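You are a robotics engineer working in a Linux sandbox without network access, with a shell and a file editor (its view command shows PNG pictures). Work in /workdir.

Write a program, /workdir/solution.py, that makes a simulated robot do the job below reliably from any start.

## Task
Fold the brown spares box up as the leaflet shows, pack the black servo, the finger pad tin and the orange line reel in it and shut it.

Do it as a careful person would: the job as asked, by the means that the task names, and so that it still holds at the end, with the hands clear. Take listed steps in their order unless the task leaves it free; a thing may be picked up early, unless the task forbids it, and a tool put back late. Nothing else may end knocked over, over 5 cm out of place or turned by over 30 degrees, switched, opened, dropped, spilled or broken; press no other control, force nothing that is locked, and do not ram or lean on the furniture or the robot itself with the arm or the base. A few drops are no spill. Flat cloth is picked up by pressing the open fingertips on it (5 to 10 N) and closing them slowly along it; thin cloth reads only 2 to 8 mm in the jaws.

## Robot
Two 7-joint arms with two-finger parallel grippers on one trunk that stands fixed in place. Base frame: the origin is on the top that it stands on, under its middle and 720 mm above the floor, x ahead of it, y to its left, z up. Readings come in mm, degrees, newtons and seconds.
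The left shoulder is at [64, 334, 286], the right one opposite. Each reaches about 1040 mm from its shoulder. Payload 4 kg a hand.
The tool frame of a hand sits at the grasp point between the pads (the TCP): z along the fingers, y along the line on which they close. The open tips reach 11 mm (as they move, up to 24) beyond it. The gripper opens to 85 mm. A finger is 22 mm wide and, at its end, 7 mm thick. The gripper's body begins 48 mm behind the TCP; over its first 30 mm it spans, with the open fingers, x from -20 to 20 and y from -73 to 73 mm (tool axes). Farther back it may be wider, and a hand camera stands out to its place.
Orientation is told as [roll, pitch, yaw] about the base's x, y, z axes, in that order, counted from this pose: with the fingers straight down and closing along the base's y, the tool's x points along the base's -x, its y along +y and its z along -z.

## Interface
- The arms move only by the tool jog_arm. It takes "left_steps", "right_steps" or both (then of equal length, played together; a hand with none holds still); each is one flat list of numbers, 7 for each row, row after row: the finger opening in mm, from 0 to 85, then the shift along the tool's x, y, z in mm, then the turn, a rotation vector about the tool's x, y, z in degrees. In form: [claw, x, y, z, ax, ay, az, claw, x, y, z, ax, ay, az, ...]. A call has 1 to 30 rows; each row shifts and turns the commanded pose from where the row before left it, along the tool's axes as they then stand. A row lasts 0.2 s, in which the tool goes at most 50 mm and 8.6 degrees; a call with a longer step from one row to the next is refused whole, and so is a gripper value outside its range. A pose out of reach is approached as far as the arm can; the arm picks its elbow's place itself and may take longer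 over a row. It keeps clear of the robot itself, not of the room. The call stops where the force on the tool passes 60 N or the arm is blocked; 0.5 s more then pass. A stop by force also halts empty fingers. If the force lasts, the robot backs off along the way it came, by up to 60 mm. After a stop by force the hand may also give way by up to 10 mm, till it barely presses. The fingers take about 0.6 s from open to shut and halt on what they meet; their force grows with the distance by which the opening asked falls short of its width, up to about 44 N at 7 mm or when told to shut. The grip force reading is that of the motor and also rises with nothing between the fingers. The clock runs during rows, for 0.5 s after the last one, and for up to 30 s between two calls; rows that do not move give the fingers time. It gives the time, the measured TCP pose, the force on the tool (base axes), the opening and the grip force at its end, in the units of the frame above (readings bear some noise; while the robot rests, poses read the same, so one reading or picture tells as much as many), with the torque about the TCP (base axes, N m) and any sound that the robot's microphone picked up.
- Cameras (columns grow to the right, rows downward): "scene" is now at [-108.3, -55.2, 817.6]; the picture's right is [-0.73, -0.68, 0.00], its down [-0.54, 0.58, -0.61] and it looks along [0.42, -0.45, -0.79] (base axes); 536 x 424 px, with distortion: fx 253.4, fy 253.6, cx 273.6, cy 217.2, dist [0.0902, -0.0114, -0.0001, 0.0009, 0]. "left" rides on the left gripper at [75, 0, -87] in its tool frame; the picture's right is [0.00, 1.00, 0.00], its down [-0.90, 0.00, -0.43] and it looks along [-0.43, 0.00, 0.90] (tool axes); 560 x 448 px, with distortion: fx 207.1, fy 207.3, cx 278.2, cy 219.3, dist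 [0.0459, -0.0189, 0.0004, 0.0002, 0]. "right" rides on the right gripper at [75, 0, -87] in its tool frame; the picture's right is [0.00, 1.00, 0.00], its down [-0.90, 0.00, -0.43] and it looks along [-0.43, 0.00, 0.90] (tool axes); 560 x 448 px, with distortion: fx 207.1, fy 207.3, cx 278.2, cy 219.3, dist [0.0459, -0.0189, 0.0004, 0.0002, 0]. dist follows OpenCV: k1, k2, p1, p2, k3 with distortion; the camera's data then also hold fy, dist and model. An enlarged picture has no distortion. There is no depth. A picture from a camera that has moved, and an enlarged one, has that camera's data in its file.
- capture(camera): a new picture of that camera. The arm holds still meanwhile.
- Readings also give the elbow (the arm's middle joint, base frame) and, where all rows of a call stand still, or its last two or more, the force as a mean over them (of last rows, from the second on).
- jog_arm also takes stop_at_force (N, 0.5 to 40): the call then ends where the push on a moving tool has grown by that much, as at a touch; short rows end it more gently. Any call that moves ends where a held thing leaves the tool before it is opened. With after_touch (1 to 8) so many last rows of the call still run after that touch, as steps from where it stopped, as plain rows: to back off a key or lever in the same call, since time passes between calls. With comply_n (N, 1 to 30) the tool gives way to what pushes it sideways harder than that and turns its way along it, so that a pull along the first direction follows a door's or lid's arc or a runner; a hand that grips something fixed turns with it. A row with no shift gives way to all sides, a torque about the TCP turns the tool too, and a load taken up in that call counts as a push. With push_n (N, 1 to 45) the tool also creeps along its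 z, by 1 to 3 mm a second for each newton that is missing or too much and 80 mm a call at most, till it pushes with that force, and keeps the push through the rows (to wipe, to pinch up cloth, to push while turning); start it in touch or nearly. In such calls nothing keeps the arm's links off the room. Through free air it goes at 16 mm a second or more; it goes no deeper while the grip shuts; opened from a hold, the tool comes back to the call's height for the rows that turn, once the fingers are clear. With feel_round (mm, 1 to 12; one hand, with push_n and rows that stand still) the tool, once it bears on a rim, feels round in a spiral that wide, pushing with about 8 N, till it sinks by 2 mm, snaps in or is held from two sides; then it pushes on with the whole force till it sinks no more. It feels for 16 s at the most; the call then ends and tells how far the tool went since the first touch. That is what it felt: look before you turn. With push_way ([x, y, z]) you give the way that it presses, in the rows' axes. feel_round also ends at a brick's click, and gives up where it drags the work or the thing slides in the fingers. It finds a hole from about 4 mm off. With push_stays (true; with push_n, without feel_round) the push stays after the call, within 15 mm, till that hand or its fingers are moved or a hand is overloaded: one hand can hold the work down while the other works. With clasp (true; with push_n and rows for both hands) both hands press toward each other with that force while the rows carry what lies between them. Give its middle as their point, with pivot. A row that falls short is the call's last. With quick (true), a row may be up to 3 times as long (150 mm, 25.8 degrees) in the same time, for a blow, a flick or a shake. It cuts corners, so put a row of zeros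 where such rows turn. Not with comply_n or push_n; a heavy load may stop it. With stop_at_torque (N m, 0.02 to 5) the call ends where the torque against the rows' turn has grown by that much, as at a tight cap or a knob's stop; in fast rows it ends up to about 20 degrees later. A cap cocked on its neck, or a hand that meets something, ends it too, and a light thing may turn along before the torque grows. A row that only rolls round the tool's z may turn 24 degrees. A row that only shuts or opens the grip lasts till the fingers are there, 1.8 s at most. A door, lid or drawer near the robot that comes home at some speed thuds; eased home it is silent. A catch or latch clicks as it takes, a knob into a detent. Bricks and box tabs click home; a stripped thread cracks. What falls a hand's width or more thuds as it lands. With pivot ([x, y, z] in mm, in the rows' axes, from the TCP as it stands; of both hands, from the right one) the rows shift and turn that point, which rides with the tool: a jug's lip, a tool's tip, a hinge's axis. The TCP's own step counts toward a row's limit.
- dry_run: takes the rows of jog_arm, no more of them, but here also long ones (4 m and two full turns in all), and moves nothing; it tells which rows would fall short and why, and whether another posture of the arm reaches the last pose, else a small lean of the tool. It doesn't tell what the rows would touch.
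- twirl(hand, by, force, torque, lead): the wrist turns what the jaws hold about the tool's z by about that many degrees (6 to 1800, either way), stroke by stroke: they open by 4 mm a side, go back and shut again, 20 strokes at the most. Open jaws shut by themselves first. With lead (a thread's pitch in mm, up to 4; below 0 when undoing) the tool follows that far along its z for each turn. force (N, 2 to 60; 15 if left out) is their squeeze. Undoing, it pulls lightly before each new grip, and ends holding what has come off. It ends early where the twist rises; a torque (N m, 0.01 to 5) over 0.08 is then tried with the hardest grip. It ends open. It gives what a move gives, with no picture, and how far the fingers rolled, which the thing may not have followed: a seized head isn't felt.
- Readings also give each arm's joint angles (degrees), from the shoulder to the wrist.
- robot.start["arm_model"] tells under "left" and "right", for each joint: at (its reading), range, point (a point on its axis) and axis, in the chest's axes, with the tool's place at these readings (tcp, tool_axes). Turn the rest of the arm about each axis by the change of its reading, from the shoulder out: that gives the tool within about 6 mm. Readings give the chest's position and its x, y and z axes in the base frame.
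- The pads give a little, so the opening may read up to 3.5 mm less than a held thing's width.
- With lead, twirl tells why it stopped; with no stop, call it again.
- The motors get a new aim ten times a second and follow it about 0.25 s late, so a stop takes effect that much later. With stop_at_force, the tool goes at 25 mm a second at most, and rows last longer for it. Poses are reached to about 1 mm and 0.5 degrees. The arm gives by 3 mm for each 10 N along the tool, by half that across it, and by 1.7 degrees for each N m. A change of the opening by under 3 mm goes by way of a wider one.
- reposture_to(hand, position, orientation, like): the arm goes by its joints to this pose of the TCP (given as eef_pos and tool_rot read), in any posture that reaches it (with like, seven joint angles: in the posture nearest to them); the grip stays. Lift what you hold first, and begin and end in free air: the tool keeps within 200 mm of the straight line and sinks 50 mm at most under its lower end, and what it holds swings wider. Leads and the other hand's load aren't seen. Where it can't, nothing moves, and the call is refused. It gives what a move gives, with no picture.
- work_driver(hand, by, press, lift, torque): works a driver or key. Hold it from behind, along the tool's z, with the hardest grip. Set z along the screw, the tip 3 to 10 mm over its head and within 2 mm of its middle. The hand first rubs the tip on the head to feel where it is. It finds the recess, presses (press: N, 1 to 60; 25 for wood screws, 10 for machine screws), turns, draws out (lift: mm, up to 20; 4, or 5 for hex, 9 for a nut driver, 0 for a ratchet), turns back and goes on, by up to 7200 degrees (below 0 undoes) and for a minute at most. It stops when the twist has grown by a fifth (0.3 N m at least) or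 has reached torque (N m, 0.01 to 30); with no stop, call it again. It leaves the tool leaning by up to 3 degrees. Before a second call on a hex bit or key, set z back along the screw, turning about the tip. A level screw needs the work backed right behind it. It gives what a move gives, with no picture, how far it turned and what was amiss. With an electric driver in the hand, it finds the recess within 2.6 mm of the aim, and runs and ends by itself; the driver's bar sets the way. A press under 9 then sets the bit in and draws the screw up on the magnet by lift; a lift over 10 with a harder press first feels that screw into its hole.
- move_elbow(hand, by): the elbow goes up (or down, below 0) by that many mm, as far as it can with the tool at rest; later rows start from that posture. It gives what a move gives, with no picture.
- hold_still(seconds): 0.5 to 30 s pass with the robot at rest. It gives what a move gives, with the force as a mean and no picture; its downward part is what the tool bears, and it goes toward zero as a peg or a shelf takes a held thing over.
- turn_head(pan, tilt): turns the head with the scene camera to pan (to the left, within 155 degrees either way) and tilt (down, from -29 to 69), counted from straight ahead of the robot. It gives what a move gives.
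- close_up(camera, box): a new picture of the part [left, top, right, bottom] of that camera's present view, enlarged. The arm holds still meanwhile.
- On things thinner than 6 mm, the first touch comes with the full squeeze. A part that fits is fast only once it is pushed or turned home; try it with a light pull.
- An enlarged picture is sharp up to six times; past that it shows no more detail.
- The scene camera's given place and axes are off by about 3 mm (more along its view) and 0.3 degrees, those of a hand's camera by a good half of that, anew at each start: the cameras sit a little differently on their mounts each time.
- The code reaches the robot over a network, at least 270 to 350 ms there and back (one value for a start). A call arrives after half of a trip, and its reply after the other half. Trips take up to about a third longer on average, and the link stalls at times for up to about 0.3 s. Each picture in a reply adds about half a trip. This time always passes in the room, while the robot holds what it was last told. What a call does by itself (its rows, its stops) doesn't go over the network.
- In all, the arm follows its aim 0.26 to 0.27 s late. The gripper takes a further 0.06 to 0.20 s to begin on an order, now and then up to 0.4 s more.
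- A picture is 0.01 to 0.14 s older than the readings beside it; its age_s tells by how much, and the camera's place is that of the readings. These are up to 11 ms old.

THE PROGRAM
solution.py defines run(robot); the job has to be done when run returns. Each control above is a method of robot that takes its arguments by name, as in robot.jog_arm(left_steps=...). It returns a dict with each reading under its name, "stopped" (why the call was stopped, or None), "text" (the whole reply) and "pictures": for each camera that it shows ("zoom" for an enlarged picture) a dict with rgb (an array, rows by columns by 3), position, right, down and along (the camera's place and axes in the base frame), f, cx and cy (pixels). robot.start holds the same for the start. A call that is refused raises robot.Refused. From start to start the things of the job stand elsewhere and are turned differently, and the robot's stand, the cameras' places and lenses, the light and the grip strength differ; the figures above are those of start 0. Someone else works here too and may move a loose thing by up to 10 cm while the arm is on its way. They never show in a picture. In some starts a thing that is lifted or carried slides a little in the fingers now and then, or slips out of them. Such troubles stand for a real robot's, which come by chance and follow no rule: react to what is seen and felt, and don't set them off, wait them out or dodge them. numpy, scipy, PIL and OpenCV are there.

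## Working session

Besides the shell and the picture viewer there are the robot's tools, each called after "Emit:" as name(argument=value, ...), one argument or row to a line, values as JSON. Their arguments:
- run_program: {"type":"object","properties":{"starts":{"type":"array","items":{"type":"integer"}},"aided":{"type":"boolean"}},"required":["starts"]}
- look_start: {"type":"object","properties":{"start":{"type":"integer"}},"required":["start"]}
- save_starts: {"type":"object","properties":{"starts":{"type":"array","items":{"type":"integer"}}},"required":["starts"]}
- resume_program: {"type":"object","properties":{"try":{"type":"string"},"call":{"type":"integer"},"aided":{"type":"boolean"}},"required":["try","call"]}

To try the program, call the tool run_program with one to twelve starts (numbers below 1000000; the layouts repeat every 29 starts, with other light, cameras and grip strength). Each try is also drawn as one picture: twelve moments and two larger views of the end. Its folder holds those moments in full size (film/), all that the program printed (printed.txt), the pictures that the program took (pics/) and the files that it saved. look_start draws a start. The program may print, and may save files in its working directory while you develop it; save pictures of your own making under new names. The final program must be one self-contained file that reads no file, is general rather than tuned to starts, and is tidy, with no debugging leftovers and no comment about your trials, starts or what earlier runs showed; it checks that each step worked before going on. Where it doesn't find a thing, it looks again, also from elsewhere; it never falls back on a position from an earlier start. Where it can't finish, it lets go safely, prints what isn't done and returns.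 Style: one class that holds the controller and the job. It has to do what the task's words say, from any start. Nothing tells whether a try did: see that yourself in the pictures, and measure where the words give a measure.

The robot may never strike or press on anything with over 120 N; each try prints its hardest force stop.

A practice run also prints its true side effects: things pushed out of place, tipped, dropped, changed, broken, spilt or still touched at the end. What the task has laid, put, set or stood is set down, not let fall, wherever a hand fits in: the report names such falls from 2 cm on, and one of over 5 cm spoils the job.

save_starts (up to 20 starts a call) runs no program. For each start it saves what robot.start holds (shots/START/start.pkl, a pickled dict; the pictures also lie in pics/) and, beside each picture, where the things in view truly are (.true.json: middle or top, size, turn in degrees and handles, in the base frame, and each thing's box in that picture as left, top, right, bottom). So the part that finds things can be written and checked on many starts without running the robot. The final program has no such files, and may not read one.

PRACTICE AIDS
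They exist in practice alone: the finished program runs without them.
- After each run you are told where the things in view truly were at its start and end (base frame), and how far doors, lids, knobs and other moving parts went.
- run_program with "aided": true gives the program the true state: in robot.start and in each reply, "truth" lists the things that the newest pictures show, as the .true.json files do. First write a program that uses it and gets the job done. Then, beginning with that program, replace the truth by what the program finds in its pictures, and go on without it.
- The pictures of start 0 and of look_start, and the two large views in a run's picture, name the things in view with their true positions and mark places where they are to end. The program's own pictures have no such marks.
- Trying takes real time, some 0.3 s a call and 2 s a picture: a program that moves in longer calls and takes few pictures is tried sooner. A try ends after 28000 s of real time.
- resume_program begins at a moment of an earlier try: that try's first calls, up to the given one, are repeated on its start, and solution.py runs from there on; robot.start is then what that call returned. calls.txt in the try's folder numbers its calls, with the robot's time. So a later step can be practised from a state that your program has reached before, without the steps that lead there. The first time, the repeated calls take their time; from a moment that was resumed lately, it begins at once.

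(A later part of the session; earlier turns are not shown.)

```bash
cd /workdir; ls; ls src dev; wc -l src/*.py dev/*.py
```

```text
__pycache__
dev
pics
runs
shots
solution.py
src
start0
dev:
base.py
calls.py
devjob.py
e1.py
e10.py
e11.py
e12.py
e2.py
e3.py
e4.py
e5.py
e6.py
e7.py
e8.py
e9.py
e9f.py
fake.py
kin.py
maps.py
mk.sh
off.py
ortho.py
sheet.py

src:
a_head.py
b_init.py
c_plan.py
d_see.py
e_move.py
f_carry.py
g_drag.py
h_fold.py
   90 src/a_head.py
   17 src/b_init.py
  255 src/c_plan.py
   58 src/d_see.py
  193 src/e_move.py
   53 src/f_carry.py
  135 src/g_drag.py
  191 src/h_fold.py
   83 dev/base.py
   27 dev/calls.py
   94 dev/devjob.py
   25 dev/e1.py
    6 dev/e10.py
   15 dev/e11.py
   13 dev/e12.py
   34 dev/e2.py
   12 dev/e3.py
   25 dev/e4.py
   28 dev/e5.py
   16 dev/e6.py
   25 dev/e7.py
   16 dev/e8.py
   13 dev/e9.py
   13 dev/e9f.py
   32 dev/fake.py
   33 dev/kin.py
   37 dev/maps.py
   13 dev/off.py
   32 dev/ortho.py
   11 dev/sheet.py
 1595 total
```

```bash
cd /workdir; cat src/a_head.py src/b_init.py src/c_plan.py
```

```text
"""Folds the spares box, packs the servo, the tin and the reel in it and shuts it.

Lengths are in mm, angles in degrees, forces in N. The box frame has its origin in the
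middle of the box floor, x to the right, y toward the lid and z up.
"""
import itertools
from collections import namedtuple

import cv2
import numpy as np
from scipy.spatial.transform import Rotation

X, Y, Z = np.eye(3)
DOWN = np.diag([-1.0, 1.0, -1.0])
HANDS = ("left", "right")
OTHER = {"left": "right", "right": "left"}

# Arm and hand. Balls are x, y, z, radius in the tool frame; the first four are the fingers.
UPPER_ARM, FOREARM, WRIST_TO_TCP = 421.0, 314.0, 309.5
TIP = np.array([11.0, 6.3, 24.2])
HAND_BALLS = np.array([
    (0, 3, 12, 13), (0, -3, 12, 13), (0, 3, -8, 15), (0, -3, -8, 15),
    (0, 20, -28, 20), (0, -20, -28, 20), (0, 42, -58, 24), (0, -42, -58, 24),
    (0, 0, -62, 26), (0, 0, -105, 43), (77, 0, -95, 24), (-40, 0, -95, 25), (0, 0, -155, 45),
    (50, 0, -152, 31), (0, 0, -205, 46), (0, 0, -258, 47), (0, 0, -310, 50)], float)
BALL_SPREAD = np.array([.5, -.5, .5, -.5, .45, -.45, .12, -.12] + [0] * 9)
LEAFLET = (210.0, 96.5, 265.0)

# The things to pack: name -> (width in the jaws, radius that it takes up, height).
ITEMS = {"black servo": (41.0, 34.0, 20.0), "finger pad tin": (49.0, 25.0, 19.0), "orange line reel": (50.0, 25.0, 19.0)}

# Newtons for each mm that a hand gives way, downward and sideways.
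STIFF_DOWN, STIFF_SIDE = 2.4, 1.65

# The blank: panel -> (parent, a point of its crease, direction away from the parent, outline).
CARD = 3.0
PANELS = {
    "floor": (None, (0, 0), (0, 1), [(-91.5, -96.5), (91.5, -96.5), (91.5, 96.5), (-91.5, 96.5)]),
    "front wall": ("floor", (0, -96.5), (0, -1), [(-93, -96.5), (-93, -145.7), (93, -145.7), (93, -96.5)]),
    "wall top": ("front wall", (0, -145.7), (0, -1), [(-91, -145.7), (-88.5, -152.3), (88.5, -152.3), (91, -145.7)]),
    "inner wall": ("wall top", (0, -152.3), (0, -1), [(-88.5, -152.3), (-86, -199.2), (86, -199.2), (88.5, -152.3)]),
    "back wall": ("floor", (0, 96.5), (0, 1), [(-91.5, 96.5), (91.5, 96.5), (91.5, 145.9), (-91.5, 145.9)]),
    "lid": ("back wall", (0, 145.9), (0, 1), [(-88, 145.9), (88, 145.9), (88, 329), (-88, 329)]),
    "lid flap": ("lid", (0, 329), (0, 1), [(-83, 329), (83, 329), (72, 371), (-72, 371)]),
}
for _name, _s in (("right", 1), ("left", -1)):
    for _panel, _parent, _point, _out, _outline in (
            ("side", "floor", (91.5, 0), (1, 0), [(91.5, -93.3), (140.7, -93.3), (140.7, 93.3), (91.5, 93.3)]),
            ("front ear", _name + " side", (116.5, -93.3), (0, -1),
             [(94.5, -93.3), (94.5, -153), (128, -153), (138.5, -133), (138.5, -93.3)]),
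            ("back ear", _name + " side", (116.5, 93.3), (0, 1),
             [(94.5, 93.3), (138.5, 93.3), (138.5, 130), (128, 149.5), (94.5, 149.5)]),
            ("lid wing", "lid", (87.5, 250), (1, 0),
             [(87.5, 152), (103, 156), (117, 167), (126, 182), (129, 197), (129, 307), (87.5, 323)])):
        PANELS[f"{_name} {_panel}"] = (_parent, (_s * _point[0], _point[1]), (_s * _out[0], _out[1]),
                                       [(_s * x, y) for x, y in _outline][::_s])


# Where a hand is told to be, how wide, and the longest shift in a row on the way there.
Aim = namedtuple("Aim", "p R width step", defaults=(0.0, 45.0))


def vec(*parts):
    return np.array(parts, float)


def unit(v):
    return v / np.maximum(np.linalg.norm(v, axis=-1, keepdims=True), 1e-9)


def turn(axis, angle):
    """Rotation matrices about an axis; axis and angle may be stacks."""
    return Rotation.from_rotvec(unit(np.asarray(axis, float)) * np.radians(angle)[..., None]).as_matrix()


def dot(a, b):
    return (a * b).sum(-1)


def apply(R, v):
    return (R @ v[..., None])[..., 0]


def wrap(angle):
    return (angle + 180) % 360 - 180


class Stuck(Exception):
    """A step could not be done."""


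class BoxJob:
    """Controls both arms and does the job."""

    def __init__(self, robot):
        self.robot = robot
        self.reply = start = robot.start
        self.chest, self.arm_model = np.array(start["chest position"]), start["arm_model"]
        self.shoulder = {hand: self.chest + vec(*self.arm_model[hand]["point"][0][:2], 0) for hand in HANDS}
        head = np.array(start["pictures"]["scene"]["position"])
        self.posts = [(s * (1, 1, 0), s, 52) for s in self.shoulder.values()]
        self.posts += [(vec(0, 0, 0), vec(0, 0, 90), 50), (vec(-10, 0, 110), vec(35, 0, 110), 40),
                       (vec(0, 0, 110), head, 25)]
        self.radii = np.r_[HAND_BALLS[:, 3], [47] * 3, [52] * 4]
        self.table = self.leaflet = self.place = None
        self.angles, self.items = {}, {}
        self.aim = {hand: Aim(*self.pose(hand), min(start[hand + "_gripper_width"], 85.0)) for hand in HANDS}
    # ------------------------------------------------------------------ room and clearance

    def arm_shape(self, hand, p, R, width=0.0):
        """Balls that fill the arm at these tool poses, and how far it is inside its joint ranges."""
        shoulder, tool = self.shoulder[hand], R[..., 2]
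        wrist = p - WRIST_TO_TCP * tool
        span = wrist - shoulder
        length = np.linalg.norm(span, axis=-1)
        ahead = unit(span * (1, 1, 0))
        bend = np.clip((UPPER_ARM ** 2 + length ** 2 - FOREARM ** 2) / (2 * UPPER_ARM * length), -1, 1)
        tilt = np.pi / 2 - np.arcsin(span[..., 2] / length) - np.arccos(bend)
        elbow = shoulder + UPPER_ARM * (np.sin(tilt)[..., None] * ahead + np.cos(tilt)[..., None] * Z)
        fore = unit(wrist - elbow)
        hinge = unit(np.cross(fore, tool))
        swing = np.degrees(np.arccos(np.clip(dot(hinge, np.cross(Z, ahead)), -1, 1)))
        pitch = np.degrees(np.arccos(np.clip(dot(fore, tool), -1, 1)))
        roll = np.degrees(np.arccos(np.clip(-dot(hinge, R[..., 1]), -1, 1)))
        ease = np.minimum.reduce([length - 258, 712 - length, 2 * (112 - pitch), 2 * (pitch - 6), 95 - swing,
                                  162 - roll, 3 * (np.degrees(tilt) + 2)])
        share = vec(.25, .5, .75, 1)[:, None]
        balls = np.concatenate([self.hand_balls(p, R, width),
                                wrist[..., None, :] + share * (elbow - wrist)[..., None, :],
                                elbow[..., None, :] + share[:3] * (shoulder - elbow)[..., None, :]], -2)
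        return balls, ease

    def leaflet_gap(self, points):
        """Distance of points from the A-shaped leaflet."""
        half, foot, top = LEAFLET
        local = (points - self.leaflet[0]) @ self.leaflet[1]
        y, z = np.abs(local[..., 1]), local[..., 2]
        slope = np.hypot(foot, top)
        across = (y * top + (z - top) * foot) / slope
        beyond = np.maximum(((z - top) * top - y * foot) / slope, 0)
        side = np.where(beyond > 0, np.hypot(across, beyond), across)
        end = np.abs(local[..., 0]) - half
        return np.where((side > 0) & (end > 0), np.hypot(side, end), np.maximum(side, end))

    def trunk_gap(self, points):
        """Distance of points from the camera mast and the feet of both arms."""
        gaps = []
        for a, b, radius in self.posts:
            t = np.clip(dot(points - a, b - a) / dot(b - a, b - a), 0, 1)
            gaps.append(np.linalg.norm(points - a - t[..., None] * (b - a), axis=-1) - radius)
        return np.minimum.reduce(gaps)

    def table_gaps(self, points):
        """Distances of points inside the table's edges; the last edge is the open one at the robot."""
        return self.table[:, 2] - points[..., :2] @ self.table[:, :2].T

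    def room_gap(self, hand, balls):
        """Least distance of an arm from the leaflet, the walls, the table top and the trunk."""
        n = len(HAND_BALLS)
        gap = self.leaflet_gap(balls) - self.radii - 8
        gap[..., :n + 4] = np.minimum(gap[..., :n + 4], self.trunk_gap(balls[..., :n + 4, :]) - self.radii[:n + 4])
        gap[..., 4:] = np.minimum(gap[..., 4:], balls[..., 4:, 2] - self.radii[4:])
        keep = self.radii + np.clip(balls[..., 2] - 400, 0, 80)
        keep = np.minimum(keep[..., None], self.table_gaps(self.shoulder[hand])[:3] - 40)
        return np.minimum(gap, (self.table_gaps(balls)[..., :3] - keep).min(-1)).min(-1)

    def ball_gap(self, a, b):
        """Least distance between two sets of arm balls."""
        n = a.shape[-2]
        square = dot(a, a)[..., :, None] + dot(b, b)[..., None, :] - 2 * a @ np.swapaxes(b, -1, -2)
        return (np.sqrt(np.maximum(square, 0)) - self.radii[:n, None] - self.radii[:n]).min((-1, -2))

    @staticmethod
    def panel_frames(angles):
        """For each panel, the turn and shift that take it from the flat blank to its folded place."""
        frames = {"floor": (np.eye(3), np.zeros(3))}
        for name, (parent, point, out, _) in PANELS.items():
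            if parent:
                R0, t0 = frames[parent]
                R, pivot = turn(np.cross((*out, 0), Z), angles.get(name, 0.0)), vec(*point, CARD / 2)
                frames[name] = R0 @ R, t0 + R0 @ (pivot - R @ pivot)
        return frames

    def card_gap(self, balls, angles, skip=()):
        """Least distance of arm balls, given in the box frame, from the panels that stand up."""
        gap = np.full(balls.shape[:-2], 999.0)
        for name, (R, t) in self.panel_frames(angles).items():
            if name not in skip and np.abs(R - np.eye(3)).max() > .05:
                outline = np.array(PANELS[name][3])
                low, high = vec(*outline.min(0), 0), vec(*outline.max(0), CARD)
                local = (balls - t) @ R
                away = np.linalg.norm(local - np.clip(local, low, high), axis=-1)
                gap = np.minimum(gap, (away - self.radii[:balls.shape[-2]]).min(-1))
        return gap

    @staticmethod
    def hand_balls(p, R, width=0.0):
        local = HAND_BALLS[:, :3] + np.multiply.outer(width, np.outer(BALL_SPREAD, Y))
        return p[..., None, :] + local @ np.swapaxes(R, -1, -2)

    # ------------------------------------------------------------------ ways to hold and to push

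    @staticmethod
    def tool_turn(heading, lean):
        """Tool axes with the camera toward heading and the wrist leant along the vector lean, by its length."""
        lean = np.asarray(lean, float)
        tilt = np.radians(np.stack([-lean[..., 1], lean[..., 0], 0 * lean[..., 0]], -1))
        return Rotation.from_rotvec(tilt).as_matrix() @ turn(Z, np.asarray(heading) + 180.0) @ DOWN

    @staticmethod
    def tip_offset(R, out=None):
        """From the spot that the shut fingertips touch to the TCP: on a floor, or on an edge that faces out."""
        corners = R @ (TIP * [(1, 1, 1), (1, -1, 1), (-1, 1, 1), (-1, -1, 1)]).T
        offset = -R[..., 2] * TIP[2]
        offset[..., 2] = -corners[..., 2, :].min(-1)
        if out is not None:
            offset = offset - out * (dot(offset, out) + (out @ corners).min(-1))[..., None]
        return offset

    def holds(self, spots, angles, count=260, most=30):
        """A fixed random choice of ways to press on these spots of the card."""
        rng = np.random.default_rng(1)
        n = count * 4
        spot = np.array(spots, float)[rng.integers(len(spots), size=n)]
        way, size = rng.uniform(0, 2 * np.pi, n), most * np.sqrt(rng.uniform(0, 1, n))
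        R = self.tool_turn(rng.integers(8, size=n) * 45.0, size[:, None] * np.stack([np.cos(way), np.sin(way)], 1))
        p = spot + self.tip_offset(R)
        free = np.flatnonzero(self.card_gap(self.hand_balls(p, R), angles) > 5)[:count]
        return dict(spot=spot[free], p=p[free, None], R=R[free, None], cost=(size[free] / 12) ** 2)

    def pair_up(self, push, hold, angles, skip, line=None):
        """A step: its pushes, its holds, and how well each push goes with each hold."""
        if push["R"].ndim == 3:
            push["R"] = np.repeat(push["R"][:, None], push["p"].shape[1], 1)
        pushing = self.hand_balls(push["p"], push["R"], push.get("width", 0))
        holding = self.hand_balls(hold["p"], hold["R"])
        gap = np.array([self.ball_gap(balls, holding).min(1) for balls in pushing])
        gap = np.minimum(gap, 10 + 3 * self.card_gap(pushing, angles, skip).min(1)[:, None])
        cost = push["cost"][:, None] + hold["cost"]
        if line is not None:
            off = np.abs(dot(push["spot"][:, None] - hold["spot"], line))
            gap, cost = np.where(off <= 25, gap, -99), cost + (off / 15) ** 2
        return dict(push=push, hold=hold, gap=gap, cost=cost)

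    def flap_step(self, name, angles):
        """Ways to lift a long flap by its edge and to fold it right over."""
        parent, point, out, outline = PANELS[name]
        point, out = vec(*point, 0), vec(*out, 0)
        along = np.cross(Z, out)
        depth = (np.array(outline) @ out[:2]).max() - point @ out
        stations = np.linspace(-1, 1, 5) * (36 if "wing" in name else 60 if "side" in name else 45)
        station, flip, lean = np.array(list(itertools.product(stations, (0, 180), (-24, -12, 0, 12, 24)))).T
        R = self.tool_turn(np.degrees(np.arctan2(out[1], out[0])) + flip, lean[:, None] * along[:2] + out[:2])
        spot = point + station[:, None] * along
        keys = np.array([(depth + 12) * out + Z, (depth + 12) * out + 60 * Z, -(depth - 9) * out + 8 * Z, -(depth - 12) * out + 75 * Z])
        push = dict(spot=spot, R=R, p=(spot + self.tip_offset(R, out))[:, None] + keys,
                    cost=(lean / 12) ** 2 + (station / 60) ** 2)
        spots = [point + s * along - d * out + CARD * Z for s in stations for d in (120, 140, 155, 164)]
        return dict(self.pair_up(push, self.holds(spots, angles), angles, [name], along), depth=depth)

    def ear_step(self, name, angles):
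        """Ways to sweep an ear round its crease.

        The flat of the fingers turns with the ear and leans back, so that the tips push it low down;
        pushed higher, it would tip the side in and dig into the card under it.
        """
        side, end = np.sign(PANELS[name][1])
        flip, (back, aside) = np.repeat((0, 180), 9), np.array(2 * [
            (4, 0), (6, -8), (6, 8), (13, 0), (11, -16), (11, 16), (22, -10), (22, 10), (16, 25)]).T
        behind, beside = unit(vec(side, .58 * end)), unit(vec(-.58 * side, end))
        ear = np.linspace(-58, 160, 15)
        headings = flip[:, None] + side * end * np.clip(ear, 5, 55)
        leans = np.repeat(np.outer(back, behind) + np.outer(aside, beside), len(ear), 0)
        R = self.tool_turn(headings.ravel(), leans).reshape(*headings.shape, 3, 3)
        ear = np.radians(ear)[:, None]
        along = np.cos(ear) * end * Y - np.sin(ear) * side * X
        ahead = -np.cos(ear) * side * X - np.sin(ear) * end * Y
        rise = 42 * R[..., 2] / R[..., 2, 2, None] * (1, 1, 0)
        flat, edge = np.abs(dot(R[..., 0], ahead)), np.abs(dot(R[..., 1], ahead))
        lead = TIP[0] * flat + np.maximum(TIP[1] * edge, 19 * edge + dot(rise, ahead)) + CARD / 2
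        radius = 42 - dot(rise, along) * np.clip(ear[:, 0] - 1, 0, 1)
        path = vec(side * 91.5, end * 93.3, 5.5) + radius[..., None] * along - lead[..., None] * ahead + self.tip_offset(R)
        keys = [0, 0, 7, 14, 8]
        push = dict(R=R[:, keys], p=path[:, keys] + np.outer((62, 0, 0, 0, 62), Z), path=path, turns=R,
                    cost=(back / 14) ** 2 + (aside / 10) ** 2)
        spots = [(x, y, CARD) for x in (-45, 0, 45) for y in (-70, -35, 0, 35, 70)]
        return self.pair_up(push, self.holds(spots, angles), angles, [name, PANELS[name][0]])

    def front_step(self, angles):
        """Ways to lift the front strip, roll it over the ears and push it home from inside."""
        station, flip, lean = np.array(list(itertools.product((-15, 0, 15), (-90, 90), (-21, -14, -7, 0, 7, 14, 21)))).T
        leans = np.repeat(lean, 5)[:, None] * X[:2] + np.outer(np.tile((-1, -1, -1, -1, 4), len(lean)), Y[:2])
        R = self.tool_turn(np.repeat(flip, 5), leans).reshape(-1, 5, 3, 3)
        spot = station[:, None] * X
        keys = vec((0, -222, 1), (0, -222, 60), (0, -52, 56), (0, -52, 20), (0, -76, 8))
        push = dict(spot=spot, R=R, p=spot[:, None] + self.tip_offset(R) + keys, cost=(lean / 9) ** 2)
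        spots = [(x, y, CARD) for x in (-30, -15, 0, 15, 30) for y in (60, 75, 86)]
        return self.pair_up(push, self.holds(spots, angles), angles, ["front wall", "wall top", "inner wall"], X)

    def on_lid(self, R, tilt, reach):
        """Where the TCP is when the tips touch the lid, which tilts forward from the upright back wall."""
        tilt = np.radians(tilt)[..., None]
        along, outward = np.cos(tilt) * Z - np.sin(tilt) * Y, np.cos(tilt) * Y + np.sin(tilt) * Z
        corners = np.swapaxes(R @ (TIP * [(1, 1, 1), (1, -1, 1), (-1, 1, 1), (-1, -1, 1)]).T, -1, -2)
        middle = -R[..., 2] * TIP[2]
        sunk = dot(corners + middle[..., None, :], outward[..., None, :]).min(-1)
        return vec(0, 96.5, 50.9) + reach[..., None] * along + (1.5 - sunk)[..., None] * outward + middle

    def lid_step(self, angles):
        """Ways for one hand to raise the back wall by a wing and to push the lid over from behind,
        while the other holds the floor and then guides the flap."""
        side, flip, aside, back = np.array(list(itertools.product((-1, 1), (-90, 90), (-20, 0, 20), (9, 22, 34)))).T
        rise, tilt = np.radians(np.linspace(0, 84, 13)), vec(-8, 0, 11, 22, 33, 44, 53, 62, 70)
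        leans = np.zeros((len(side), 29, 2))
        leans[:, :14, 1] = np.linspace(back - 9, -24, 14).T
        leans[:, 14:] = np.c_[aside, back][:, None]
        R = self.tool_turn(np.repeat(flip, 29), leans.reshape(-1, 2)).reshape(-1, 29, 3, 3)
        pads = np.stack([0 * rise, 96.5 + 180 * np.cos(rise) - 28 * np.sin(rise), 1.5 + 180 * np.sin(rise) + 28 * np.cos(rise)], 1)
        lift = pads + 87.5 * side[:, None, None] * X - 11 * R[:, :13, :, 2]
        behind = vec((0, 215, 250), (0, 300, 215), (0, 305, 105), (0, 260, 135), (0, 213, 171), (0, 158, 193))
        path = np.concatenate([lift, lift[:, -1:] + 55 * Z, behind + self.tip_offset(R[:, 14:20], Y),
                               self.on_lid(R[:, 20:], tilt, np.interp(tilt, (-8, 0, 44, 70), (140, 115, 130, 90)))], 1)
        keys = [0, 0, 6, 13, 15, 16, 21, 25, 25, 28, 28]
        push = dict(R=R[:, keys], p=path[:, keys] + np.outer(np.arange(11) == 0, 60 * Z), path=path, turns=R,
                    width=36.0 * (np.arange(11) < 4), cost=(aside / 14) ** 2 + (back / 24) ** 2)
        flip, aside, ahead = np.array(list(itertools.product((-90, 90), (-24, -12, 0, 12, 24), (20, 26, 32)))).T
        leans = aside[:, None, None] * X[:2] - np.c_[np.outer(ahead, [1] * 9), np.tile((1, 13), (len(ahead), 1))][..., None] * Y[:2]
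        R = self.tool_turn(np.repeat(flip, 11), leans.reshape(-1, 2)).reshape(-1, 11, 3, 3)
        spot = (-74 + ahead)[:, None] * Y + CARD * Z
        p = np.concatenate([spot[:, None] + self.tip_offset(R[:, :9]) + np.outer(np.arange(9) == 8, (0, -75, 62)),
                            vec((0, -128, 59), (0, -82, 59)) + self.tip_offset(R[:, 9:], -Y)], 1)
        hold = dict(spot=spot, p=p, R=R, cost=(aside / 14) ** 2 + (ahead / 24) ** 2)
        return self.pair_up(push, hold, angles, ["lid flap", "right lid wing", "left lid wing"])

    def rate_step(self, step, place, enough=-99.0):
        """The best way to do a step with the box at this place: score, pushing hand, push and hold."""
        origin, axes = place
        push, hold = step["push"], step["hold"]
        best = (-99.0, None, None, None)
        for hand in HANDS:
            pushing, ease = self.arm_shape(hand, origin + push["p"] @ axes.T, axes @ push["R"], push.get("width", 0))
            can_push = ease.min(1)
            i = np.flatnonzero(can_push > enough)
            can_push = np.minimum(can_push[i], self.room_gap(hand, pushing[i]).min(1)) if len(i) else i
            if not len(i) or can_push.max() <= enough:
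                continue
            holding, ease = self.arm_shape(OTHER[hand], origin + hold["p"] @ axes.T, axes @ hold["R"])
            j = np.flatnonzero(ease.min(1) > enough)
            if not len(j):
                continue
            can_hold = np.minimum(ease[j], self.room_gap(OTHER[hand], holding[j])).min(1)
            gap = np.minimum(np.minimum(can_push[:, None], can_hold), step["gap"][np.ix_(i, j)])
            cost = step["cost"][np.ix_(i, j)]
            score = np.minimum(gap, 35) - cost
            a, b = np.unravel_index(np.argsort(-score, axis=None)[:24], score.shape)
            apart = self.ball_gap(pushing[i[a]], holding[j[b]]).min(1) - 10
            score = np.minimum(np.minimum(gap[a, b], apart), 35) - cost[a, b]
            k = np.argmax(score)
            if score[k] > best[0]:
                best = (score[k], hand, i[a[k]], j[b[k]])
        return best
```

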